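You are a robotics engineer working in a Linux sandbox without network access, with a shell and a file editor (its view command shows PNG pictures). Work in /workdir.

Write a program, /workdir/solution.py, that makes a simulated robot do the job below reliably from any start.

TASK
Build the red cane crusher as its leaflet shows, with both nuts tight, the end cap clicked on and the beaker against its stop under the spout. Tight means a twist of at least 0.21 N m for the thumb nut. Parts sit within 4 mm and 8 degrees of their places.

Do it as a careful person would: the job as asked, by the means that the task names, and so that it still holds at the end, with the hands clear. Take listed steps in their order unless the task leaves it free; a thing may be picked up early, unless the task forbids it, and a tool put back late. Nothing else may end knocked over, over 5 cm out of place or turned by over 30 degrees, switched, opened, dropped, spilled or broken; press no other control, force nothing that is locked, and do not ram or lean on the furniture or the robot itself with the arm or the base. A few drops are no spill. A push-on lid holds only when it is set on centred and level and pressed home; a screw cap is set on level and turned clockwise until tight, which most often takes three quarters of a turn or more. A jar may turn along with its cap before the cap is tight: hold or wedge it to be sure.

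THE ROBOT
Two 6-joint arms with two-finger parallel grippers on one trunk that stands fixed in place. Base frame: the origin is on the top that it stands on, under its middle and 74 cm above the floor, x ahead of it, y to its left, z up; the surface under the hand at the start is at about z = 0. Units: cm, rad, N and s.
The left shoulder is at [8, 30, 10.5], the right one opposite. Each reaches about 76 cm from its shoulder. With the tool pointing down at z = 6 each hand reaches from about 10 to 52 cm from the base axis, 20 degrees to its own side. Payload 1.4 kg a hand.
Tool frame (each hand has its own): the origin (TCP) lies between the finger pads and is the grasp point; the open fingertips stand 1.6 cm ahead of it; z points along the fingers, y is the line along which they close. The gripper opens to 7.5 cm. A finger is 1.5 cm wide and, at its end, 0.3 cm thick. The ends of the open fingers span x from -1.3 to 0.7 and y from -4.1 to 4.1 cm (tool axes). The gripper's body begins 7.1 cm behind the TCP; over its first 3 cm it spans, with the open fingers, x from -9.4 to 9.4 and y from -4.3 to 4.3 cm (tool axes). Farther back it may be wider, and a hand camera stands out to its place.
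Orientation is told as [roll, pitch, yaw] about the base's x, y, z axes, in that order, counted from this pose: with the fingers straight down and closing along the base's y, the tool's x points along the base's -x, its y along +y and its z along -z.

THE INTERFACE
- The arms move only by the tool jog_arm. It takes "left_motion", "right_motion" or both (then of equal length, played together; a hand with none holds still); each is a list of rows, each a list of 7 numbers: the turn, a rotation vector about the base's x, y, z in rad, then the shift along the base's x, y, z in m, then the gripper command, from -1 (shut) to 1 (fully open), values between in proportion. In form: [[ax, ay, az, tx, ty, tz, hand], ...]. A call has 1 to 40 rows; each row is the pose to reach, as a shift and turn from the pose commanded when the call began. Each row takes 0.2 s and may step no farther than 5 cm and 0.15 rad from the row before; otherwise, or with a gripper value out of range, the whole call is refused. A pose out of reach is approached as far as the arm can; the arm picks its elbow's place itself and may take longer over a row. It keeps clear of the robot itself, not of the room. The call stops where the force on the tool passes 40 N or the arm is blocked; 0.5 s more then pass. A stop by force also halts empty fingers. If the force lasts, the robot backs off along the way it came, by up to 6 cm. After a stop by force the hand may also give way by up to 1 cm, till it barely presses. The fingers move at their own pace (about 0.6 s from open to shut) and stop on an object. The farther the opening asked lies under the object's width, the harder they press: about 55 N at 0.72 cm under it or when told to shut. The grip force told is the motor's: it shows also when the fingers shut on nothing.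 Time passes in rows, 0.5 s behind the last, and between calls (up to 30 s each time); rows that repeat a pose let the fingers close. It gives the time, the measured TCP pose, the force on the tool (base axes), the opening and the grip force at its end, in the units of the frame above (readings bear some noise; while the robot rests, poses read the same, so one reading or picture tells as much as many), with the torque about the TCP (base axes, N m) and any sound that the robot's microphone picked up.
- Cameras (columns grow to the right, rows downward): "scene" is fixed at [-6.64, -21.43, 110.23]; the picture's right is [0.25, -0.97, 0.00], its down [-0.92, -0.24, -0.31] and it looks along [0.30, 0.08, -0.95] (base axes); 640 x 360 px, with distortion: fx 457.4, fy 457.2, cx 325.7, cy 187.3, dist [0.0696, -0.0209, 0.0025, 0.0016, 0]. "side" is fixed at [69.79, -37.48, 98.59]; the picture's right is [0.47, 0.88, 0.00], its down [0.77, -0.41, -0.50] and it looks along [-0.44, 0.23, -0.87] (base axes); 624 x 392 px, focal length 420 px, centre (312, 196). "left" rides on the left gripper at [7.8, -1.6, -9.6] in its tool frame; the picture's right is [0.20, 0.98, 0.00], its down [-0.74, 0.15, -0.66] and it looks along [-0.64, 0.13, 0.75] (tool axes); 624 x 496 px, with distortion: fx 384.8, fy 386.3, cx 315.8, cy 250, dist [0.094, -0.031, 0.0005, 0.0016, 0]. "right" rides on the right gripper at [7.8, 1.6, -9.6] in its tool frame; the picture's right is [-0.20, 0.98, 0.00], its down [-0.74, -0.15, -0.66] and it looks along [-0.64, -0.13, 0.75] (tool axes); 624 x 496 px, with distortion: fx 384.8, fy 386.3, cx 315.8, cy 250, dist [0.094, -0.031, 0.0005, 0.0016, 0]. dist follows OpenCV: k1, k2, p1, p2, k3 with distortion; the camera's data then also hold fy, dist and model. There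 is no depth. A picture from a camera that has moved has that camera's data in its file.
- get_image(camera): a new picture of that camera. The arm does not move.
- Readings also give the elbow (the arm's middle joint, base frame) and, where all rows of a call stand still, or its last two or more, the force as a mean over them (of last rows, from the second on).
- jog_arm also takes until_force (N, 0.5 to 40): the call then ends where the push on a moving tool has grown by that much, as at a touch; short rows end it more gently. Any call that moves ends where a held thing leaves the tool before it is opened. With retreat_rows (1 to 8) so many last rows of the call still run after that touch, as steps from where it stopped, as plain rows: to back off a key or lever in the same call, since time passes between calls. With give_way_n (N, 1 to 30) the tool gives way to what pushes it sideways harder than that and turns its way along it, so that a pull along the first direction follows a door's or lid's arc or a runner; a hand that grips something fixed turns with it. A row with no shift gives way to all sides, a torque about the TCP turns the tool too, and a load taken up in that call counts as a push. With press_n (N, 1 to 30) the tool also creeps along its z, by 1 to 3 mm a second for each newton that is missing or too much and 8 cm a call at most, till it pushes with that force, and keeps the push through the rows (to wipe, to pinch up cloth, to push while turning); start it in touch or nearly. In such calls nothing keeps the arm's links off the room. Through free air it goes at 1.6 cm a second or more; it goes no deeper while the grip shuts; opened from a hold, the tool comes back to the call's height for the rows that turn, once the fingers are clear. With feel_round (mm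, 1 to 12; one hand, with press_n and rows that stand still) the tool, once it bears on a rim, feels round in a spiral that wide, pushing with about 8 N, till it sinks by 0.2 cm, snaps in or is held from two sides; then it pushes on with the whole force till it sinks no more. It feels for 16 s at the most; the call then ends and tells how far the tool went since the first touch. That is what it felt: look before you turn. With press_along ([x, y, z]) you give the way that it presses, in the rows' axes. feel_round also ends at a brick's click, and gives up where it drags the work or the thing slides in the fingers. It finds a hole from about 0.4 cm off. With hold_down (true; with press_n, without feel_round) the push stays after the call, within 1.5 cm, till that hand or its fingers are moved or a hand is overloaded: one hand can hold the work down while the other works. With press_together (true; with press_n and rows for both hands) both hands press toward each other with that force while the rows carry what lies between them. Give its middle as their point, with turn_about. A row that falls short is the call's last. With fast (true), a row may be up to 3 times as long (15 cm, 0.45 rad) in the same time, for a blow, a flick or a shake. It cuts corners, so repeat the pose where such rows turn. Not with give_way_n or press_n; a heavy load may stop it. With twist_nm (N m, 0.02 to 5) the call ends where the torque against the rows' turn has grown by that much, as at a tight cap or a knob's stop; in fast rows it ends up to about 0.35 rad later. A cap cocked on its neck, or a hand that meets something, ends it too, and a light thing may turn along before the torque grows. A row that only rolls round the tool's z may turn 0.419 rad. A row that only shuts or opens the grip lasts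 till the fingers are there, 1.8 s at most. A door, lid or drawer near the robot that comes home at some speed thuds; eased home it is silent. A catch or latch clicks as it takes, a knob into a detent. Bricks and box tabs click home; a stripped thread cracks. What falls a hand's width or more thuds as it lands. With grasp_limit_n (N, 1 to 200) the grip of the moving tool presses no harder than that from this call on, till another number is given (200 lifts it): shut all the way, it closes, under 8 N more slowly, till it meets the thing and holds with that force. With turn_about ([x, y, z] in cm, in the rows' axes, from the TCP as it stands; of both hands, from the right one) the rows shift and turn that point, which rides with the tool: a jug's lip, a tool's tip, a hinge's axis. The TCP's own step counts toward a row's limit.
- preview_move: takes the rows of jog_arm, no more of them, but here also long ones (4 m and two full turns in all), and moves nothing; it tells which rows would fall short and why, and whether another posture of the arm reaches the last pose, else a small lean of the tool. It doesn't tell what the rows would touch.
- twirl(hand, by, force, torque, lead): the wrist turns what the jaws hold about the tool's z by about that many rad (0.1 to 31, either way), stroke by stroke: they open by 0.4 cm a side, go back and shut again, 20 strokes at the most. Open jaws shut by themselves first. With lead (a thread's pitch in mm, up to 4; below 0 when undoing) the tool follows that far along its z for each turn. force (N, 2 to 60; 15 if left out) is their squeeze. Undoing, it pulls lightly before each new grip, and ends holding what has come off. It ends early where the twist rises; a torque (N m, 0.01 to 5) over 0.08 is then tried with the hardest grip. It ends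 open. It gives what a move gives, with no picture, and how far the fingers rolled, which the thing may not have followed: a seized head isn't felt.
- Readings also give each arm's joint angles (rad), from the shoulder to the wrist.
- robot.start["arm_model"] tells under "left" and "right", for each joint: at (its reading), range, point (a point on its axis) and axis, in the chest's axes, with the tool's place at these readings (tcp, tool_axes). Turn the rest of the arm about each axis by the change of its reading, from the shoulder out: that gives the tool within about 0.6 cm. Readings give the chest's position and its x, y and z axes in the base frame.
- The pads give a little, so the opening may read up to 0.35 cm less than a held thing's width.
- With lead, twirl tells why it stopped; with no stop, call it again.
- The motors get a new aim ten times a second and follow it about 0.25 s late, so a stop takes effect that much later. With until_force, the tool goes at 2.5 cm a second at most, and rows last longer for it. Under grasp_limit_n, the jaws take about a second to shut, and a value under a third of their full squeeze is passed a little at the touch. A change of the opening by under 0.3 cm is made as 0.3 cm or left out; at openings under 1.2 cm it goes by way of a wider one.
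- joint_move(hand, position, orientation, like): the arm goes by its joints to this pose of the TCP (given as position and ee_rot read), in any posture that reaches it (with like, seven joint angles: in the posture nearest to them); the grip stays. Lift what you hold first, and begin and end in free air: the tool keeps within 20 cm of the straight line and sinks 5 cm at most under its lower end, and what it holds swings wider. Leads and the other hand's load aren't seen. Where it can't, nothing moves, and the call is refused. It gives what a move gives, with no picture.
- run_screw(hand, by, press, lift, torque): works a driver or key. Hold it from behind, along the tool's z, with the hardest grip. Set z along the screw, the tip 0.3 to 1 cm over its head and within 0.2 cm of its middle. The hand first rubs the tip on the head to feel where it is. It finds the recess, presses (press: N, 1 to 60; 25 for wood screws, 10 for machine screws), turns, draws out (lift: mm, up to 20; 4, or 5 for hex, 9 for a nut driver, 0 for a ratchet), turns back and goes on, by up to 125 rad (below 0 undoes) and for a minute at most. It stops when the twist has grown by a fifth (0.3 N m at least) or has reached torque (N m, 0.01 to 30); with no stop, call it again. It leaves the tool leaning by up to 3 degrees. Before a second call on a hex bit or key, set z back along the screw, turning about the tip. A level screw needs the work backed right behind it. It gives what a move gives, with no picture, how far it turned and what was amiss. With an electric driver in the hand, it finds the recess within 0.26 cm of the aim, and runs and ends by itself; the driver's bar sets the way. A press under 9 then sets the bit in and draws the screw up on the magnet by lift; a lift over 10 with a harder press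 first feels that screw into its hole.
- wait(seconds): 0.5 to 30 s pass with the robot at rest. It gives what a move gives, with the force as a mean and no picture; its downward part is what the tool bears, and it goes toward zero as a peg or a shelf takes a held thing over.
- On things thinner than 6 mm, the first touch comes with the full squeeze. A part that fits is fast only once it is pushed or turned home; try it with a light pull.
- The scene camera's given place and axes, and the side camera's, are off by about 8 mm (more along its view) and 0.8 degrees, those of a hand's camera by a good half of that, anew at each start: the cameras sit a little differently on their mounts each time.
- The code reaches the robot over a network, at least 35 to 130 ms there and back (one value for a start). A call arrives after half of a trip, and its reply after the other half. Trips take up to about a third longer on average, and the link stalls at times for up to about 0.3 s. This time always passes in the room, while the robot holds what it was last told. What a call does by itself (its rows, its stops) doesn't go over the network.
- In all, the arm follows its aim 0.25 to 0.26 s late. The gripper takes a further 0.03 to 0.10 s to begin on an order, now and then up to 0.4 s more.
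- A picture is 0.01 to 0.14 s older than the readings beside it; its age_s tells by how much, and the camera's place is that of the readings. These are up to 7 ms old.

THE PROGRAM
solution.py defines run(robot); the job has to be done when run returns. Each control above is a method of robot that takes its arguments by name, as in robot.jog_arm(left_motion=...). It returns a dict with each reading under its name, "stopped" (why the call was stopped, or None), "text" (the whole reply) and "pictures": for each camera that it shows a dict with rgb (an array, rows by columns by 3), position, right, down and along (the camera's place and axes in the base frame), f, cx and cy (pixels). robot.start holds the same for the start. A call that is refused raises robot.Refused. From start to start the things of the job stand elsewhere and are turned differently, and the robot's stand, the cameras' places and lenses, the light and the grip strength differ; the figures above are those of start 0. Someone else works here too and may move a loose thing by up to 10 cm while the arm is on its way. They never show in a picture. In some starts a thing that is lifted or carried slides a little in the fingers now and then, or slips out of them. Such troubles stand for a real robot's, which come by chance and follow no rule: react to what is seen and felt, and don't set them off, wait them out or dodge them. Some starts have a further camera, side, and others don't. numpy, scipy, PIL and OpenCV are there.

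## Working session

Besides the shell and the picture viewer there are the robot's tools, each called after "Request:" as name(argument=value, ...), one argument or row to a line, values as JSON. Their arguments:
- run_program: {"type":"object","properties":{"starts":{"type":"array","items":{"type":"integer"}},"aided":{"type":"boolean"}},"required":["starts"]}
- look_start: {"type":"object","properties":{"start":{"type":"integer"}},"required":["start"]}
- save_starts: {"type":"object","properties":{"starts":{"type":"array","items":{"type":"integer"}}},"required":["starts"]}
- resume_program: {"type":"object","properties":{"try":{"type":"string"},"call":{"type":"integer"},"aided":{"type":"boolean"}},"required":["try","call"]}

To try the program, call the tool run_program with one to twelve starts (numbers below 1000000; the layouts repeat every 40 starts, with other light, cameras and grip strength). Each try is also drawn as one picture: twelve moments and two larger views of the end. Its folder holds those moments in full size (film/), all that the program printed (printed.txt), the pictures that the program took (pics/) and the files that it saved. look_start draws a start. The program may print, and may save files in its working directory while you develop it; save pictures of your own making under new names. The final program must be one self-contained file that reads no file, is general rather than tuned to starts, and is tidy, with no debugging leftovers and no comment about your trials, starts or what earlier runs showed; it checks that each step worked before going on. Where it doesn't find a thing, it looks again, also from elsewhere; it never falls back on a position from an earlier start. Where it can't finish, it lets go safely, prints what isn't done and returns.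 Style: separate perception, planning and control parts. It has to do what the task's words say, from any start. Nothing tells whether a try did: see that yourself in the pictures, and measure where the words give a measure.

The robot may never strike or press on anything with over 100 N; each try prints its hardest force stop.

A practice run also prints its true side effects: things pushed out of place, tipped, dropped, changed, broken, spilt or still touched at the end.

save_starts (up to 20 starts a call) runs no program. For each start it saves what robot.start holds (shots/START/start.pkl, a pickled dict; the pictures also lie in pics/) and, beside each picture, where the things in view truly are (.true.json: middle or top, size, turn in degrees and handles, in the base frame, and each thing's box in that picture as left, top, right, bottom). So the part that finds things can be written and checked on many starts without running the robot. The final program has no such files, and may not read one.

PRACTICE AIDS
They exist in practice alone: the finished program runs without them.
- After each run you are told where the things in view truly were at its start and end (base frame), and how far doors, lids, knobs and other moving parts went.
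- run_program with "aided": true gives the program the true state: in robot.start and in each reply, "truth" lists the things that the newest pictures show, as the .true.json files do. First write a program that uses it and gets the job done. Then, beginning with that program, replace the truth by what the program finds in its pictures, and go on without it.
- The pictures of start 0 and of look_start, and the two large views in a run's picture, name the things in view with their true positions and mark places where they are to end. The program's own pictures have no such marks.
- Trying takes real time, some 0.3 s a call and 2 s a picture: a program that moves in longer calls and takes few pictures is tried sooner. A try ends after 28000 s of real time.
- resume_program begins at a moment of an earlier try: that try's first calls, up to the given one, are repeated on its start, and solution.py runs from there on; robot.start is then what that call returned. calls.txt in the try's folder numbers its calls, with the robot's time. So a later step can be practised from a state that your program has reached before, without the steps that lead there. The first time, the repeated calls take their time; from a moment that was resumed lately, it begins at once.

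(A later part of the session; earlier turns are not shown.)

```bash
cd /workdir; cat src/h_path.py src/i_drive.py tmp/s1.py mk.sh dev/devrun.py dev/lib.py
```

```text
# ======================================================================================================================
# Planning
# ======================================================================================================================

class Space:
    """What one arm, with the balls that ride on its tool, has to keep clear of."""

    def __init__(self, arm, riding, solids, other_arm, terrain=None, floor=0.0):
        self.arm, self.riding, self.other_arm, self.terrain, self.floor = arm, riding, other_arm, terrain, floor
        solids = list(solids) + TRUNK
        self.at, self.half = np.array([s.at for s in solids]), np.array([s.half for s in solids])
        self.round = np.array([s.round for s in solids])
        self.is_trunk = np.arange(len(solids)) >= len(solids) - len(TRUNK)
        cells = np.unique(np.floor(riding[:, :3] / 7 + 0.5), axis=0, return_inverse=True)[1].ravel()
        ends = len(riding) + np.cumsum([0] + [len(LINK_BALLS[link]) for link in (3, 2, 1)])
        self.groups = [np.flatnonzero(cells == k) for k in range(cells.max() + 1)]
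        self.groups += [np.arange(a, b) for a, b in zip(ends, ends[1:])]

    def _distances(self, points, which):
        p = np.abs((points - self.at[which, None, :3, 3]) @ self.at[which, :3, :3])
        is_round = self.round[which, None]
        d = np.stack([np.where(is_round, np.hypot(p[..., 0], p[..., 1]), p[..., 0]),
                      np.where(is_round, -99, p[..., 1]), p[..., 2]], -1) - self.half[which, None]
        return norm(np.maximum(d, 0)) + np.minimum(d.max(-1), 0)

    def clearance(self, q, enough=4.0, slope=0.0):
        """The least gap in each posture, told up to `enough`. The robot's own parts count as larger than they are.
        With a slope, gaps count the less the farther from the fingertips they lie."""
        q = np.atleast_2d(q)
        gap = np.full(len(q), -1.0)
        valid = self.arm.room(q) > 0
        if valid.any():
            gap[valid] = np.concatenate([self._gaps(part, enough, slope)
                                         for part in np.array_split(q[valid], valid.sum() // 300 + 1)])
        return gap

    def _gaps(self, q, enough, slope):
        points, radii = self.arm.balls(q, self.riding)
        far = np.r_[norm(self.riding[:, :3]), np.full(len(radii) - len(self.riding), 30.0)]
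        radii = radii + slope * np.maximum(far - 2.5, 0)
        wrist, upper = self.groups[-3], self.groups[-1]
        hand = np.arange(wrist[-1] + 1)
        gap = np.minimum(enough, (points[:, hand, 2] - radii[hand]).min(1) - self.floor)
        for group in self.groups:
            middles = points[:, group].mean(1)
            reach = (norm(points[0, group] - middles[0]) + radii[group]).max()
            pad = 1.2 * (self.is_trunk & self.round)
            near = self._distances(middles, slice(None)) - pad[:, None] < reach + gap
            which, posture = np.nonzero(near & ~(self.is_trunk & (group is upper))[:, None])
            found = self._distances(points[posture[:, None], group], which) - radii[group]
            np.minimum.at(gap, posture, found.min(1) - pad[which])
        if self.terrain is not None:
            gap = np.minimum(gap, (self.terrain.distance(points) - radii).min(1))
        large = np.flatnonzero(radii > 0.6)
        for mine, (others, sizes) in ((large[large <= wrist[-1]], (points[:, upper], radii[upper])),
                                      (large, self.other_arm)):
            apart = (dot(points[:, mine], points[:, mine])[..., None] + dot(others, others)[..., None, :]
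                     - 2 * points[:, mine] @ np.swapaxes(others, -1, -2))
            gap = np.minimum(gap, (np.sqrt(np.maximum(apart, 0)) - radii[mine, None] - sizes).min((1, 2)) - 1.0)
        ahead = dot(points[:, wrist].mean(1) - self.arm.foot()[:3, 3], heading(-self.arm.side * q[:, 0]))
        return np.where(ahead > 11.5, gap, -1.0)

    def line_is_free(self, a, b, margin):
        sweep = np.abs(b - a) @ [50, 45, 40, 24, 17, 13]
        share = np.linspace(0, 1, int(sweep / 2.5) + 2)[:, None]
        return all(self.clearance(a + (b - a) * part, margin + 0.1).min() >= margin
                   for part in (share[len(share) // 8::4], share) if len(part))

    def path(self, start, goal, rng):
        """Postures from start to goal between which the joints may go straight."""
        ends = self.clearance(np.array([start, goal])).min()
        for margin in (2.2, 1.3, 0.6):
            least = min(margin, ends - 0.1)
            if least < margin and margin > 1.5 and ends > 1.4:
                continue
            if self.line_is_free(start, goal, least):
                return [start, goal]
            way = self._grow(start, goal, least, rng)
            if way:
                return self._shorten(way, least, rng)
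        raise Trouble(f"no free way for the {self.arm.hand} arm")

    def _grow(self, start, goal, margin, rng):
        weights = np.array([2.0, 2.0, 1.7, 1.0, 0.7, 0.4])
        trees = [([start], [-1]), ([goal], [-1])]
        for _ in range(12):
            samples = start + (goal - start) * rng.uniform(-0.1, 1.1, (40, 1)) + rng.normal(0, 0.3, (40, 6))
            samples[:, 1:4] -= rng.uniform(0, 1, (40, 1)) * [0.3, 0.45, 0.0]
            for sample in samples[self.clearance(samples) > margin + 0.5][:14]:
                joined = []
                for nodes, parents in trees:
                    for k in np.argsort(norm((np.array(nodes) - sample) * weights))[:2]:
                        if self.line_is_free(nodes[k], sample, margin):
                            nodes.append(sample)
                            parents.append(k)
                            joined.append(len(nodes) - 1)
                            break
                if len(joined) == 2:
                    halves = [[], []]
                    for half, (nodes, parents), k in zip(halves, trees, joined):
                        while k >= 0:
                            half.append(nodes[k])
                            k = parents[k]
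                    return halves[0][::-1] + halves[1][1:]
        return None

    def _shorten(self, way, margin, rng):
        k = 1
        while k < len(way) - 1:
            if self.line_is_free(way[k - 1], way[k + 1], margin):
                del way[k]
                continue
            middle = (way[k - 1] + way[k + 1]) / 2
            for share in (0.6, 0.3):
                tried = way[k] + share * (middle - way[k])
                if all(self.line_is_free(tried, way[k + d], margin) for d in (-1, 1)):
                    way[k] = tried
                    break
            k += 1
        return way



def travel_between(a, b):
    return norm((a - b) * [2.0, 2.0, 1.7, 1.0, 0.7, 0.5])


def plan_views(space, lens, points, count, distances, rng, screens=(), earlier=(), start=None, tries=60):
    """Postures from which the arm's camera sees the points well, each from another side than the views before it,
    in the order in which to take them. `earlier` are pictures that were taken already."""
    arm, many = space.arm, 60 * tries
    turns = rng.uniform([-np.pi, -1.5, -0.5], [np.pi, 0.8, 0.5], (many, 3))
    axes = rot_about(Z, turns[:, 0]) @ rot_about(Y, turns[:, 1]) @ rot_about(X, turns[:, 2]) @ TOOL_DOWN
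    rays = unit(rng.uniform([-0.2, -0.36, 1], [0.2, -0.1, 1], (many, 3))) @ arm.mount()[:3, :3].T
    sights = rays * rng.uniform(*distances, (many, 1)) + arm.mount()[:3, 3]
    q = arm.joints_for(pose(points[rng.integers(len(points), size=many)] - (axes @ sights[..., None])[..., 0], axes))
    q = q[arm.room(q) > 0.07][:6 * tries]
    q = q[space.clearance(q) > 2.5][:tries]

    def sighting(picture):
        rays = picture.eye() - points
        seen = picture.shows(points, 25, 0.4)
        seen[seen] = unhidden(points[seen], picture.eye(), screens)
        steep = np.clip(unit(rays)[:, 2] / 0.6, 0.15, 1)
        return seen * steep * np.minimum(1, 1.3 * distances[0] / norm(rays)) ** 1.5, unit(rays)

    def imagined(posture):
        balls = tuple(np.concatenate(both) for both in zip(arm.balls(posture, space.riding), space.other_arm))
        return Picture(lens, arm.hand, posture, Frame(arm.tool(posture) @ arm.mount(), None), balls)

    if not len(q):
        return []
    quality, rays = (np.array(column) for column in zip(*[sighting(imagined(posture)) for posture in q]))
    known, chosen = np.zeros_like(quality), []
    taken = [sighting(picture) for picture in earlier]
    for _ in range(count):
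        for good, ray in taken:
            known += good * (0.7 + 3 * np.exp((dot(rays, ray) - 1) / 0.08))
        merit = (quality / (1 + known) ** 1.5).mean(1)
        if start is not None:
            merit = merit / (1 + 0.12 * travel_between(q, chosen[-1] if chosen else start))
        if merit.max() <= 0:
            break
        chosen.append(q[merit.argmax()])
        taken = [(quality[merit.argmax()], rays[merit.argmax()])]
    return chosen


def in_short_order(start, postures):
    ordered, left = [start], list(postures)
    while left:
        ordered.append(left.pop(int(np.argmin(travel_between(np.array(left), ordered[-1])))))
    return ordered[1:]


# ======================================================================================================================
# Control: moving the arms
# ======================================================================================================================

class Driver:
    """Moves the arms, keeps their readings and takes their pictures. Postures are true joints unless called read."""
    SHAKE = np.array([1, 1, -1.1, 1.3, 1.2, 1.2]) * 0.7 * DEG

    def __init__(self, robot):
        self.robot, self.readings = robot, dict(robot.start)
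        self.lenses = {hand: robot.start["pictures"][hand] for hand in HANDS}
        self.arms, self.drawn = ({hand: Arm(hand) for hand in HANDS} for _ in range(2))
        self.aim = {hand: self.read(hand) for hand in HANDS}
        self.asked = dict.fromkeys(HANDS, FULL_OPENING)
        self.load = dict.fromkeys(HANDS, 0.0)

    def read(self, hand):
        axes = Rotation.from_euler("xyz", self.readings[f"{hand}_ee_rot"]).as_matrix() @ TOOL_DOWN
        return self.drawn[hand].joints_for(pose(self.readings[f"{hand}_position"], axes))

    def joints(self, hand):
        return self.arms[hand].true_joints(self.read(hand), self.load[hand])

    def aimed(self, hand):
        return self.arms[hand].true_joints(self.aim[hand], self.load[hand])

    def tool(self, hand):
        return self.arms[hand].tool(self.joints(hand))

    def opening(self, hand):
        return self.readings[f"{hand}_opening"]

    def balls(self, hand):
        return self.arms[hand].balls(self.joints(hand), hand_balls(hand, self.opening(hand)))

    def picture(self, hand):
        shot = self.robot.get_image(camera=hand)["pictures"][hand]
        frame = Frame(self.tool(hand) @ self.arms[hand].mount(), doubt(0.2 * DEG, 0.08))
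        balls = tuple(np.concatenate(both) for both in zip(*[self.balls(h) for h in HANDS]))
        return Picture(shot, hand, self.read(hand), frame, balls)

    def play(self, hand, postures, openings=None, **options):
        """Aims at one posture after the other, 0.2 s each. Returns why the arm stopped early, or None."""
        aims = self.arms[hand].read_joints(np.array(postures), self.load[hand])
        openings = np.broadcast_to(self.asked[hand] if openings is None else openings, len(aims))
        steps = step_between(*(self.drawn[hand].tool(q) for q in (np.r_[[self.aim[hand]], aims[:-1]], aims)))
        counts = np.ceil(np.maximum(norm(steps[:, :3]) / 0.135, norm(steps[:, 3:]) / 4.5) + 1e-9).astype(int)
        aims = np.concatenate([np.linspace(a, b, count + 1)[1:]
                               for a, b, count in zip([self.aim[hand], *aims], aims, counts)])
        openings = np.repeat(np.clip(openings, 0, FULL_OPENING), counts)
        for first in range(0, len(aims), 40):
            part = slice(first, first + 40)
            rows = step_between(self.drawn[hand].tool(self.aim[hand]), self.drawn[hand].tool(aims[part]))
            rows = np.c_[rows[:, :3], rows[:, 3:] / 100, 2 * openings[part] / FULL_OPENING - 1]
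            reply = self.robot.jog_arm(**{f"{hand}_motion": rows.tolist()}, **options)
            self.readings = {**self.readings, **reply}
            self.aim[hand], self.asked[hand] = aims[part][-1], openings[part][-1]
            stopped = reply["stopped"] or next((key for key in reply if "as far as" in key or "short" in key), None)
            if stopped:
                self.aim[hand] = self.read(hand)
                return stopped
        return None

    def follow(self, hand, way, speed=20.0, **options):
        """Goes along postures in free air at about `speed` cm a second, slowing down at each of them."""
        postures = []
        for a, b in zip(way, way[1:]):
            sweep = np.abs(b - a) @ [35, 30, 28, 20, 15, 10]
            count = int(np.ceil(0.62 * sweep / (0.2 * speed))) + 1
            share = np.linspace(0, 1, count + 1)[1:, None]
            postures += list(a + (b - a) * (0.4 * share + 0.6 * share ** 2 * (3 - 2 * share)))
        stopped = self.play(hand, postures + [way[-1]], **options)
        if stopped:
            raise Trouble(f"the {hand} arm stopped on its way ({stopped})")
        if np.abs(self.aim[hand] - self.read(hand)).max() > 1.1 * DEG:
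            self.aim[hand] = self.read(hand)

    def line(self, hand, goal, start=None, step=0.5):
        """The postures that take the tool straight to a pose."""
        arm = self.arms[hand]
        start = arm.tool(self.aimed(hand)) if start is None else start
        whole = step_between(start, goal)
        count = int(max(norm(whole[3:]), 12 * norm(whole[:3])) / step) + 1
        q = arm.joints_for(nudged(start, whole * np.linspace(0, 1, count + 1)[1:, None]))
        if arm.room(q).min() < -0.01:
            raise Trouble(f"the {hand} arm cannot reach along its line")
        return q


PARK=np.array([-1.1,-0.3,1.25,1.4,1.57,0])
def run(robot):
    robot=Spy(robot);d=Driver(robot);rng=np.random.default_rng(1);t0=time.time()
    for h in HANDS:
        t=d.tool(h);az=-SIDE[h]*d.joints(h)[0]
        d.play(h,d.line(h,nudged(t,np.r_[-0.45*heading(az+np.pi/2),-2,0,13]),step=2))
    def space(h): return Space(d.arms[h],hand_balls(h,7.5),[block((43,90),(-100,100),(0,27.5))],d.balls(OTHER[h]),floor=19)
    def go(h,q): d.follow(h,space(h).path(d.joints(h),q,rng))
    def cells(x0,x1,y0,y1,z=2.):
        c=Chart((x0,y0),(x1,y1),3.).points(z).reshape(-1,3);return c[np.min([norm(c[:,:2]-k) for k in((0,0),(6,30),(6,-30))],0)>6]
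    P=[]
    def look(h,*groups):
        V=[]
        for c,n,dist,early in groups: V+=plan_views(space(h),d.lenses[h],c,n,dist,rng,earlier=early,tries=500)
        for q in in_short_order(d.joints(h),V):
            try: go(h,q)
            except Trouble as e: print(e);continue
            P.append(d.picture(h))
    go('left',PARK)
    look('right',(cells(18,42,-25,36,8.),4,(36,55),[]))
    (bx,by),ang=find_tray(P)
    base=np.r_[cells(bx-7,bx+7,by-8,by+8,8.)];leaf=np.array([(50+z/2,by+y,z) for y in range(-4,30,5) for z in (3,10,17,24)])
    for h,n,lo,hi in(('right',11,-56,12),('left',14,-2,61)):
        look(h,(base,4,(24,48),[]),(leaf,4,(26,55),[]),(cells(5,57,by+lo,by+hi),n,(26,48),P))
        if h=='right': go(h,PARK)
    print(len(P),'pictures %.0f s real, %.0f cpu; tray %.1f %.1f %.0f'%(time.time()-t0,time.process_time(),bx,by,ang/DEG))
#!/bin/bash
# mk.sh FILE : dev build; solution.py loads the concatenated sources as module M and runs FILE
cd /workdir; mkdir -p build; B=/workdir/build/b$(date +%H%M%S).py; cat src/*.py > $B
(echo "import os;os.environ['OMP_NUM_THREADS']='1';os.environ['OPENBLAS_NUM_THREADS']='1'"; echo "BUILD='$B'"; cat dev/devrun.py; echo "M=load();globals().update({k:v for k,v in vars(M).items() if not k.startswith('__')});cv2.setNumThreads(1)"; cat $1) > solution.py
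import sys,pickle,time,os,importlib.util,traceback
def load():
    spec=importlib.util.spec_from_file_location('crusher',BUILD);m=importlib.util.module_from_spec(spec);sys.modules['crusher']=m;spec.loader.exec_module(m);return m
class Spy:
    """counts calls, keeps the metadata of pictures"""
    def __init__(s,r): s.r=r;s.start=r.start;s.Refused=r.Refused;s.n=0;s.last=r.start;s.meta=[];s.f=open('calls.log','w')
    def __getattr__(s,k):
        f=getattr(s.r,k)
        def call(**a):
            r=f(**a);s.n+=1
            if k=='get_image':
                c=a['camera'];s.meta.append(dict(n=s.n,cam=c,lens={x:y for x,y in r['pictures'][c].items() if x!='rgb'},last={x:y for x,y in s.last.items() if x not in('pictures','truth','text','arm_model')},truth=r.get('truth')))
                pickle.dump(s.meta,open('meta.pkl','wb'))
            else:
                s.last=r
                odd=[(x,r[x]) for x in r if not x.startswith(('left_','right_','time_s','text','pictures','truth','chest')) and r[x] and 'joints allow' not in x]
                if odd: print(s.n,k,odd,file=s.f,flush=True)
            return r
        return call
import sys,pickle,glob,time,os
os.environ['OMP_NUM_THREADS']='1'
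sys.path.insert(0,'/workdir');sys.path.insert(0,'/workdir/tmp')
from mont import mont
from truth import truth
exec(compile(''.join(open(f).read() for f in sorted(glob.glob('/workdir/src/*.py'))),'/workdir/tmp/all.py','exec'))
open('/workdir/tmp/all.py','w').write(''.join(open(f).read() for f in sorted(glob.glob('/workdir/src/*.py'))))
cv2.setNumThreads(1)
np.set_printoptions(precision=2,suppress=True,linewidth=170)
NOM={h:Arm(h) for h in HANDS}
def rpy(e): return Rotation.from_euler('xyz',e).as_matrix()@TOOL_DOWN
def old(run):
    out=[]
    for f in sorted(glob.glob(f'/workdir/runs/{run}/p*.pkl')):
        d=pickle.load(open(f,'rb'))
        if d['cam'] in HANDS and d['tag']!='grip':
            L=d['last'];d['q']={h:NOM[h].joints_for(pose(L[h+'_position'],rpy(L[h+'_ee_rot']))) for h in HANDS};d['shot']=d['r']['pictures'][d['cam']];out.append(d)
    return out
def oldpic(d,M,cov=doubt(.12*DEG,.05)):
    h=d['cam'];B=[M[k].balls(M[k].true_joints(d['q'][k]),hand_balls(k,d['last'][k+'_opening'])) for k in HANDS]
    return Picture(d['shot'],h,d['q'][h],Frame(M[h].camera(d['q'][h])[0],cov),tuple(np.concatenate(b) for b in zip(*B)))
def models(): return {h:Arm(h) for h in HANDS}
def showm(M):
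    for h in HANDS: v=M[h].values;print('  ',h,'off',v[:6]/DEG,'sag',v[6:12]/DEG,'mount',v[12:15]/DEG,v[15:18],'foot',v[18:21]/DEG,v[21:])
def loadK(s):
    D=old(f'005_start{s}')+(old(f'008_start{s}') if s!=22 else [])
    a,b,cams,sup,*_=pickle.load(open(f'/workdir/tmp/K{s}.pkl','rb'));M=models();M['left'].values=a;M['right'].values=b
    P=[oldpic(d,M) for d in D]
    for p,c,n in zip(P,cams,sup):
        if n>60: p.frame.at=c;p.frame.cov=doubt(.05*DEG,.03)
        p.n=n
    return P,M
def tri(obs):
    A=0;b=0
    for p,px in obs:
        r=unit(p.frame.at[:3,:3]@np.r_[p.slopes([px])[0],1]);m=np.eye(3)-np.outer(r,r);A=A+m;b=b+m@p.eye()
    x=np.linalg.solve(A,b);return x,max(norm(p.project(x)[0]-px) for p,px in obs)
def draw(o,size=300,pad=1.15,mark=True,r=12):
    pts,px,n,w=o.lay();c=(px.min(0)+px.max(0))/2;half=max(12,(px.max(0)-px.min(0)).max()/2*pad);k=size/2/half
    M=np.array([[-k,0,size/2+k*c[0]],[0,-k,size/2+k*c[1]]]);im=cv2.warpAffine((255*(o.picture.rgb[:,:,::-1]/255.)**0.8).astype(np.uint8),M,(size,size),flags=cv2.INTER_CUBIC)
    if mark:
        for p in px@M[:,:2].T+M[:,2]: cv2.circle(im,tuple(np.round(p*16).astype(int)),r,(255,255,0),-1,cv2.LINE_AA,4)
    return im

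def survey(run,M=None):
    """pictures of a dev run, as the program would have them"""
    M=M or models();P=[]
    meta=pickle.load(open(f'/workdir/runs/{run}/meta.pkl','rb'));files=sorted(glob.glob(f'/workdir/runs/{run}/pics/*.png'));files=[f for f in files if not os.path.basename(f).startswith('000')]
    assert len(files)==len(meta),(len(files),len(meta))
    for m,f in zip(meta,files):
        L=m['last'];q={h:NOM[h].joints_for(pose(L[h+'_position'],rpy(L[h+'_ee_rot']))) for h in HANDS}
        d=dict(cam=m['cam'],last=L,q=q,shot=dict(m['lens'],rgb=cv2.imread(f)[:,:,::-1].copy()))
        P.append(oldpic(d,M))
    return P,M
def sheet(P,cols=6,scale=.42,out='/workdir/tmp/a.png'):
    ims=[]
    for k,p in enumerate(P):
        im=np.ascontiguousarray((p if isinstance(p,np.ndarray) else p.rgb)[::-1,::-1,::-1]);cv2.putText(im,str(k),(5,45),0,1.6,(0,255,255),3);ims.append(im)
    mont(ims,cols,out,scale)
def calib(run):
    """survey pictures with their (cached) unanchored calibration"""
    P,M=survey(run);f=f'/workdir/tmp/U{run}.pkl'
    if not os.path.exists(f):
        C=Calibration(M,P);pickle.dump((M['left'].values,M['right'].values,{k:v for k,v in vars(C).items() if k not in('arms','pictures')}),open(f,'wb'));return P,M,C
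    M['left'].values,M['right'].values,v=pickle.load(open(f,'rb'));C=Calibration.__new__(Calibration);vars(C).update(v,arms=M,pictures=P);C._place_cameras();return P,M,C
def tbase(s):
    b=[t for t in truth(s%40) if t['name']=='crusher base'][0];return b['centre'][:2],b['yaw']
def anchored(s):
    run=f'012_start{s}';P,M=survey(run)
    M['left'].values,M['right'].values,v,b=pickle.load(open(f'/workdir/tmp/A{run}.pkl','rb'));C=Calibration.__new__(Calibration);vars(C).update(v,arms=M,pictures=P);C._place_cameras();return P,M,C,b
def gauge(s,b):
    c,y=tbase(s);return b@inverse(pose((*c,0))@spin(y*DEG))
def crops(P,x,n=3,half=9,size=380):
    x=np.array(x,float);c=[p for p in P if p.shows(x+np.array([[0,0,0],[2,2,0],[-2,-2,0],[2,-2,0],[-2,2,0]]),15).all()];c.sort(key=lambda p:norm(p.eye()-x));out=[]
    for p in c[:n]:
        px,d=p.project(x);k=size/2/(half*p.focal[0]/d)
        out.append(cv2.warpAffine((255*(p.rgb[:,:,::-1]/255.)**0.8).astype(np.uint8),np.array([[-k,0,size/2+k*px[0]],[0,-k,size/2+k*px[1]]]),(size,size),flags=cv2.INTER_CUBIC))
    return out+[np.zeros((size,size,3),np.uint8)]*(n-len(out))
```

View /workdir/start0/pics/000_scene.png

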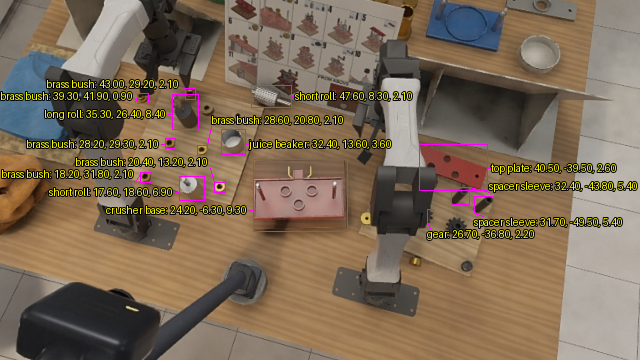

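```bash
cd /workdir; cp -r src bak/src_ctx4; cat tmp/o1 tmp/o2; grep -h red tmp/L*.txt | head -20; cat > tmp/t10.py <<'E'
exec(open('/workdir/tmp/t9.py').read().split("if __name__")[0])
for s in map(int,sys.argv[1:]):
    P,M,C,b=anchored(s);S=loadS(s);G=gauge(s,b)
    t=[t for t in truth(s) if t['name']=='top plate'][0]
    sp,dim=spots_in(S,P,(3,b[1,3]-58),(60,b[1,3]+60))
    print(s,carry(G,t['centre']),t['yaw'],t['tilt'],[(k,p) for k,(tt,p) in enumerate(sp) if tt=='red'],len(sp),S.levels(carry(G,t['centre']),2.5))
E
python3 tmp/t10.py 3 8 12 15
```

```text
3 36s ['brass bush@[16.1, 43.6, 2.1]/0: 0.4,174'] missing ['thumb nut'] ['thumb nut/176', 'gear/24', 'crank/76']
8 48s ['spacer sleeve@[33.5, -42.7, 5.4]/0: 5.9,1', 'gear@[21.5, -22.3, 1.8]/21: 15.4,1'] missing ['sleeve', 'crank'] ['end cap/176', 'gear/131']
12 46s ['top plate@[35.5, -6.6, 2.6]/0: 99.0,0'] missing ['top plate', 'gear'] ['thumb nut/178', 'thumb nut/179', 'gear/23']
15 56s ['brass bush@[45.2, 8.6, 1.0]/71: 23.8,0', 'long roll@[49.6, 24.6, 2.1]/90: 99.0,0', 'top plate@[41.7, -38.6, 2.6]/0: 99.0,0'] missing ['bush', 'long roll', 'top plate', 'crank', 'end cap'] []
16 53s ['brass bush@[35.4, 27.3, 1.2]/90: 6.1,2', 'short roll@[32.2, -3.3, 3.1]/98: 12.0,89', 'top plate@[42.1, -49.8, 2.6]/0: 99.0,0'] missing ['bush', 'short roll', 'top plate'] ['thumb nut/87']
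18 44s ['short roll@[54.1, 22.8, 2.4]/90: 36.2,0', 'top plate@[39.3, -48.1, 2.6]/0: 99.0,0'] missing ['short roll', 'top plate'] ['thumb nut/179', 'gear/22', 'gear/29']
19 43s ['spacer sleeve@[29.0, -49.1, 5.4]/0: 5.7,1', 'top plate@[38.9, -40.2, 2.6]/0: 99.0,0'] missing ['sleeve', 'top plate'] ['thumb nut/178', 'gear/27', 'gear/26']
21 57s ['brass bush@[13.3, 29.1, 0.9]/180: 12.1,1', 'brass bush@[49.1, 27.4, 1.0]/172: 8.3,1', 'top plate@[39.6, -42.4, 2.6]/0: 99.0,0'] missing ['bush', 'top plate'] ['thumb nut/180', 'gear/22']
23 47s ['long roll@[7.1, 57.3, 2.2]/90: 99.0,0', 'short roll@[48.5, 36.8, 2.1]/90: 32.3,1'] missing ['long roll'] ['thumb nut/172', 'end cap/179']
30 40s ['short roll@[43.0, 45.5, 6.9]/0: 34.7,89', 'top plate@[38.5, -29.9, 2.6]/0: 99.0,0'] missing ['top plate', 'thumb nut'] ['gear/20', 'gear/28', 'end cap/179']
34 47s ['top plate@[40.3, -37.5, 2.6]/0: 99.0,0'] missing ['top plate'] ['thumb nut/115']
37 30s ['juice beaker@[28.0, 38.2, 3.2]/25: 1.2,3'] missing [] ['thumb nut/179', 'thumb nut/62']
red [ 42.2  -19.98   2.3 ] top plate 1188 1.12
red [ 41.4  -28.28   2.3 ] top plate 977 1.19
red [41.4  -7.19  2.3 ] top plate 1058 1.13
red [ 41.   -38.58   2.3 ] top plate 775 1.04
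3 [ 40.94 -27.44   2.6 ] -90.0 0 [(11, array([ 41.4 , -28.28,   2.3 ]))] 78 [np.float64(1.1833481731850353)]
8 [ 40.71 -37.72   2.6 ] -90.0 0 [(11, array([ 41.  , -38.58,   2.3 ]))] 82 [np.float64(1.192138885711334)]
12 [36.14 -6.55  2.6 ] -96.0 0 [] 86 [np.float64(1.185840809289667)]
15 [ 41.86 -39.02   2.6 ] -93.0 0 [] 92 [np.float64(1.1993455487162348)]
```

```bash
cd /workdir; python3 - <<'E'
s=open('src/f_find.py').read()
s=s.replace("if s.at[2, 3] + s.half[2] > 2.2 or s.half.max() < 11]","if s.at[2, 3] + s.half[2] > 2.3]")
s=s.replace("""        tops = [shape.rough[0].moved(frame.at) for shape, frame in self.boards] + self.base.solids()[:1]
""","""        tops = [s.moved(frame.at) for shape, frame in self.boards for s in shape.rough if not s.round]
        tops += self.base.solids()[:1]
""")
open('src/f_find.py','w').write(s)
E
python3 tmp/t10.py 12 15 16 18; cat > tmp/t11.py <<'E'
exec(open('/workdir/tmp/t9.py').read().split("if __name__")[0])
ims=[]
for s in map(int,sys.argv[1:]):
    P,M,C,b=anchored(s);S=loadS(s)
    for n,at in pickle.load(open(f'/workdir/tmp/D{s}.pkl','rb')):
        if n=='thumb nut':
            c=crops(P,carry(at,NUT.shape.middle),2,3.2,200)
            for im in c: cv2.putText(im,'%d %.0f'%(s,np.arccos(at[2,2])/DEG),(2,14),0,.5,(0,255,255),1)
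            ims+=c
mont(ims,8,'/workdir/tmp/a.png',1)
E
python3 tmp/t11.py 3 8 12 15 16 18 19 21 23 30 34 37
```

```text
12 [36.14 -6.55  2.6 ] -96.0 0 [] 86 [np.float64(1.185840809289667)]
15 [ 41.86 -39.02   2.6 ] -93.0 0 [(15, array([ 42.2 , -38.99,   2.3 ])), (18, array([ 42.2 , -38.99,   2.3 ]))] 97 [np.float64(1.1993455487162348)]
16 [ 42.71 -49.72   2.6 ] -87.0 0 [(15, array([ 42.6 , -49.74,   2.3 ])), (16, array([ 42.6 , -49.74,   2.3 ]))] 105 [np.float64(1.1958771990672337)]
18 [ 37.91 -48.94   2.6 ] -92.0 0 [(12, array([ 38.6, -48.6,   2.3])), (15, array([ 38.6, -48.6,   2.3]))] 78 [np.float64(1.1909424198486174)]
```

View /workdir/tmp/a.png

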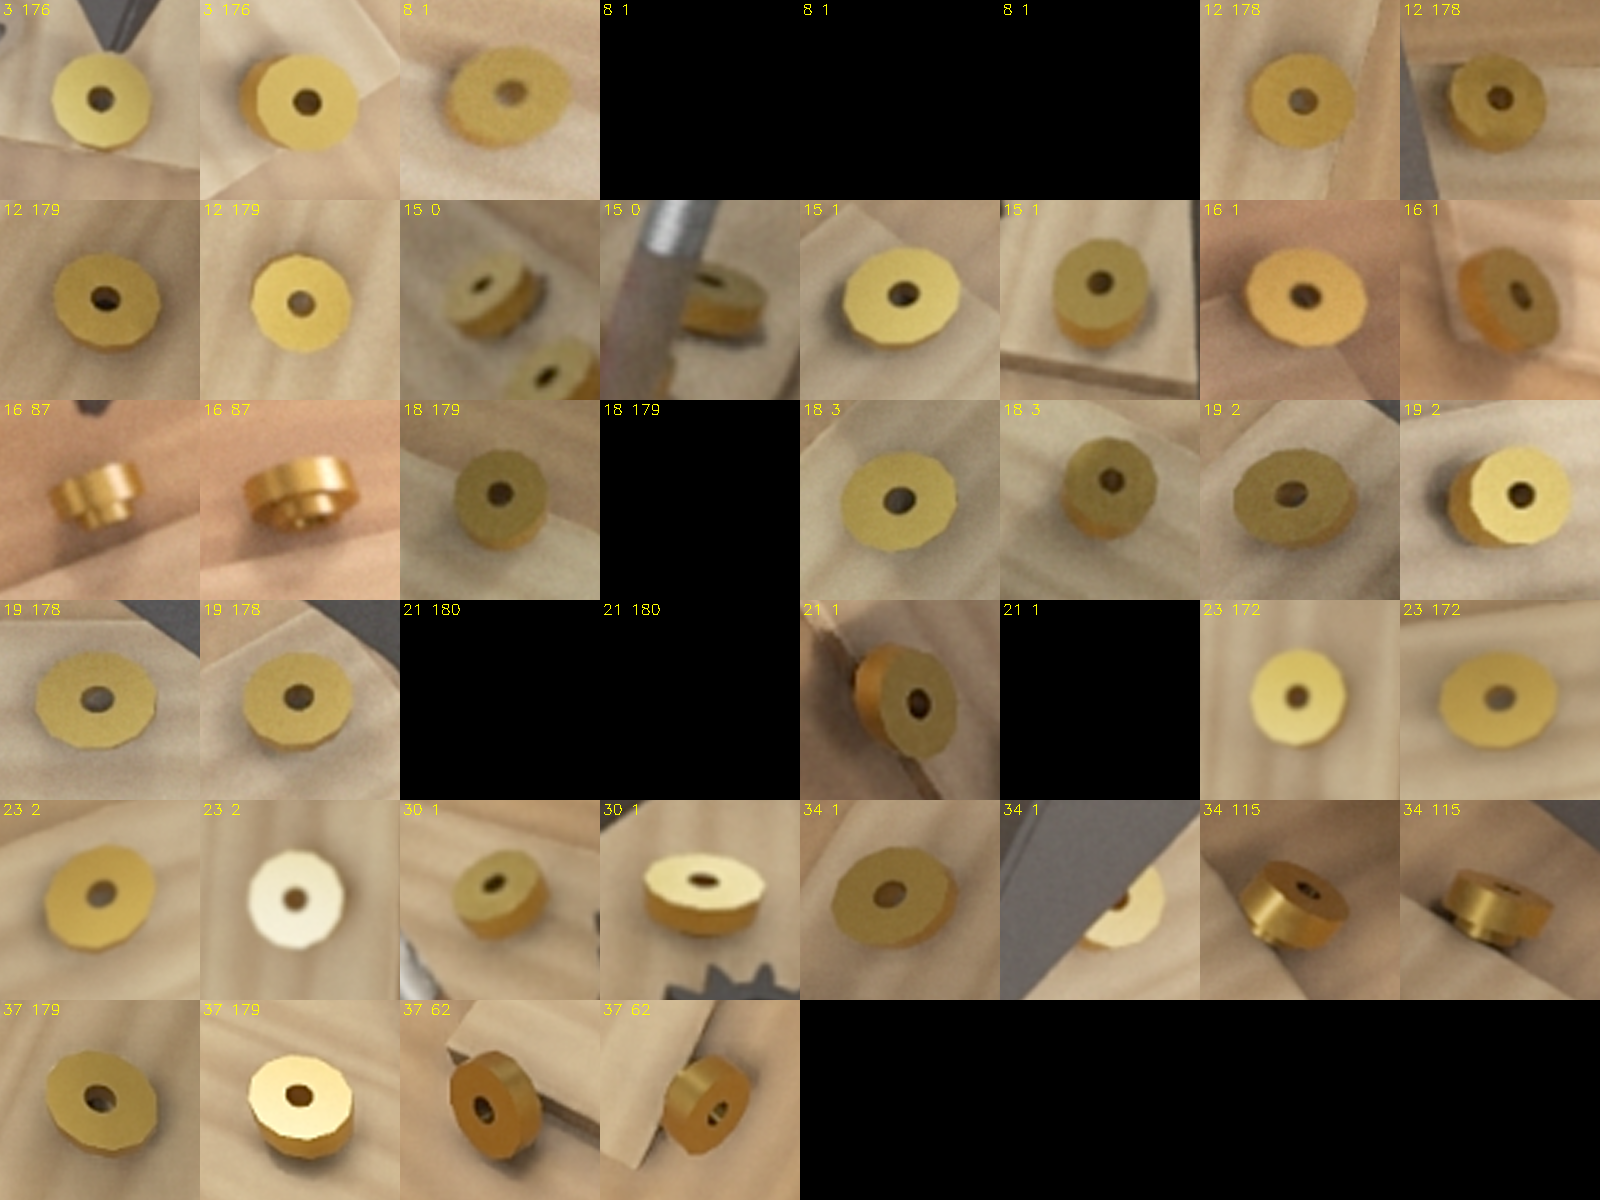

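```bash
cd /workdir; python3 - <<'E'
s=open('src/f_find.py').read()
s=s.replace('''    """How much more of its tint the pictures show within a part's silhouette than round it."""
    channels, sums = [TINTS.index(tint) for tint in part.kind.tints[:2]] + [-1], np.zeros((2, 2))
''','''    """How much more of its tint the pictures show within a part's silhouette than round it, and the weight that the
    silhouette has as an edge."""
    channels, sums = [TINTS.index(tint) for tint in part.kind.tints[:2]] + [-1], np.zeros((2, 2))
''')
s=s.replace("    return np.subtract(*(sums[:, 0] / (sums[:, 1] + 1)))","    return np.subtract(*(sums[:, 0] / (sums[:, 1] + 1))), sums[1, 1] / 255 / 25")
s=s.replace('''            weight, fit, frame = refine(kind.shape, at, views, screens, doubt(6 * DEG, 0.4), (3, 3, 2.5, 2))
            fit += 0.4 * cover(Part(kind, frame), views, scene.wood) * weight / (weight + 20)
            found.append(((fit - 0.45) * weight, fit, Part(kind, frame)))
''','''            cov = doubt(3 * DEG, [0.4, 0.4, 0.1]) if upright else doubt(6 * DEG, 0.4)
            weight, fit, frame = refine(kind.shape, at, views, screens, cov, (3, 3, 2.5, 2))
            tinted, rim = cover(Part(kind, frame), views, scene.wood)
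            found.append(((fit - 0.5) * weight + 0.4 * tinted * min(rim, weight),
                          fit + 0.4 * tinted * weight / (weight + 20), Part(kind, frame)))
''')
open('src/f_find.py','w').write(s)
E
(python3 tmp/t9.py 3 8 12 15 16 18 > tmp/o1 2>&1 &) ; (python3 tmp/t9.py 19 21 23 30 34 37 > tmp/o2 2>&1 &); python3 - <<'E'
import sys;sys.path.insert(0,'/workdir/tmp')
from truth import truth
for s in range(40):
    T=truth(s);b=[t for t in T if t['name']=='crusher base'][0]
    print(s,b['centre'][:2],b['yaw'],[(t['name'][:6]+t['name'][-1],round(t['centre'][0]),round(t['centre'][1]),t['tilt']) for t in T if t['tilt']>5])
E
```

```text
0 [24.2, -6.3] 106.0 [('brass h', 39, 42, 180), ('short l', 48, 8, 90)]
1 [24.8, -6.5] 25.0 [('brass h', 15, 18, 6)]
2 [33.6, 21.2] -92.0 [('brass h', 49, 66, 180), ('brass h', 28, 69, 6), ('long rl', 7, 45, 90), ('gearr', 17, -1, 25)]
3 [28.2, 4.1] -91.0 [('brass h', 41, 33, 71), ('long rl', 48, 35, 90)]
4 [34.9, -4.9] -92.0 [('short l', 42, 9, 90), ('gearr', 30, -26, 21)]
5 [26.8, -7.3] -92.0 [('long rl', 46, 13, 90)]
6 [27.7, 21.9] 159.0 [('brass h', 36, 71, 180), ('brass h', 21, 70, 180)]
7 [27.0, -15.6] 174.0 [('brass h', 15, 13, 6), ('short l', 44, 34, 90)]
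8 [29.3, -6.4] -88.0 [('brass h', 39, 38, 6), ('short l', 34, 7, 91), ('gearr', 22, -22, 21)]
9 [28.8, 22.6] 152.0 [('brass h', 37, 37, 180), ('short l', 8, 44, 90)]
10 [21.8, 10.6] 166.0 [('brass h', 46, 62, 180)]
11 [22.1, -6.5] -94.0 [('brass h', 16, 37, 7), ('short l', 31, 23, 90)]
12 [22.5, 28.5] -93.0 [('brass h', 22, 76, 180), ('long rl', 42, 42, 90), ('gearr', 38, 8, 23)]
13 [29.4, 12.7] 127.0 [('brass h', 13, 38, 180)]
14 [32.8, 3.4] 88.0 [('brass h', 15, 51, 180), ('brass h', 26, 51, 180), ('short l', 48, 31, 90), ('gearr', 23, -12, 21)]
15 [26.5, -5.9] -25.0 [('brass h', 16, 26, 6), ('brass h', 31, 42, 180), ('brass h', 45, 9, 71), ('long rl', 50, 25, 90), ('short l', 45, 26, 90)]
16 [29.4, -17.8] -81.0 [('brass h', 35, 27, 90), ('brass h', 46, 29, 180), ('brass h', 24, 16, 180), ('short l', 30, 8, 90), ('short l', 32, -3, 98)]
17 [30.6, -15.6] 168.0 [('brass h', 48, 18, 171), ('short l', 29, 26, 90)]
18 [26.7, -15.6] -25.0 [('brass h', 44, -2, 78), ('short l', 54, 23, 90), ('gearr', 39, -33, 21)]
19 [31.1, -5.9] -92.0 [('brass h', 41, 42, 180), ('brass h', 43, 8, 75), ('long rl', 49, 24, 94), ('gearr', 43, -26, 27)]
20 [27.6, -2.9] 88.0 [('juice r', 32, 13, 27)]
21 [30.0, -7.0] -90.0 [('brass h', 19, 42, 180), ('brass h', 13, 29, 180), ('brass h', 49, 27, 172), ('gearr', 18, -24, 22)]
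22 [25.9, 28.5] 82.0 [('brass h', 8, 64, 180)]
23 [27.1, 8.5] 176.0 [('brass h', 28, 20, 180), ('brass h', 38, 23, 90), ('long rl', 7, 57, 90), ('short l', 48, 37, 90)]
24 [22.4, -8.6] -158.0 [('long rl', 47, 14, 90), ('short l', 34, 0, 90)]
25 [23.1, 0.4] 12.0 [('brass h', 41, 18, 7), ('brass h', 26, 52, 180), ('brass h', 18, 52, 180)]
26 [30.0, -17.0] -90.0 [('gearr', 17, -55, 23)]
27 [26.8, -17.6] -168.0 [('long rl', 18, -9, 88)]
28 [27.1, 2.4] 83.0 [('brass h', 35, 52, 180)]
29 [26.1, -8.0] -30.0 [('brass h', 46, 32, 73), ('brass h', 36, 8, 6)]
30 [26.8, 3.7] -92.0 [('brass h', 43, 16, 180), ('long rl', 30, 57, 90), ('short l', 9, 49, 90), ('gearr', 25, -15, 28)]
31 [23.0, -6.2] 17.0 [('brass h', 16, 29, 72), ('brass h', 16, 14, 90), ('short l', 35, 46, 90)]
32 [23.5, 11.4] 172.0 [('long rl', 51, 44, 90)]
33 [23.7, 2.9] 101.0 [('brass h', 29, 51, 180), ('brass h', 42, 51, 180)]
34 [26.5, -6.7] 90.0 [('long rl', 34, 33, 90), ('short l', 35, 41, 104)]
35 [30.0, 13.2] -22.0 [('brass h', 17, 58, 7)]
36 [28.5, 12.6] -5.0 [('brass h', 18, 61, 180), ('short l', 55, 50, 90), ('gearr', 19, -3, 23)]
37 [29.7, 22.1] -93.0 [('juice r', 28, 38, 25), ('brass h', 42, 35, 180), ('brass h', 30, 68, 6), ('short l', 34, 76, 90)]
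38 [31.4, 2.8] -105.0 [('brass h', 31, 52, 180), ('short l', 54, 45, 90)]
39 [27.8, 3.5] -158.0 [('brass h', 43, 47, 72), ('short l', 30, 56, 90)]
```

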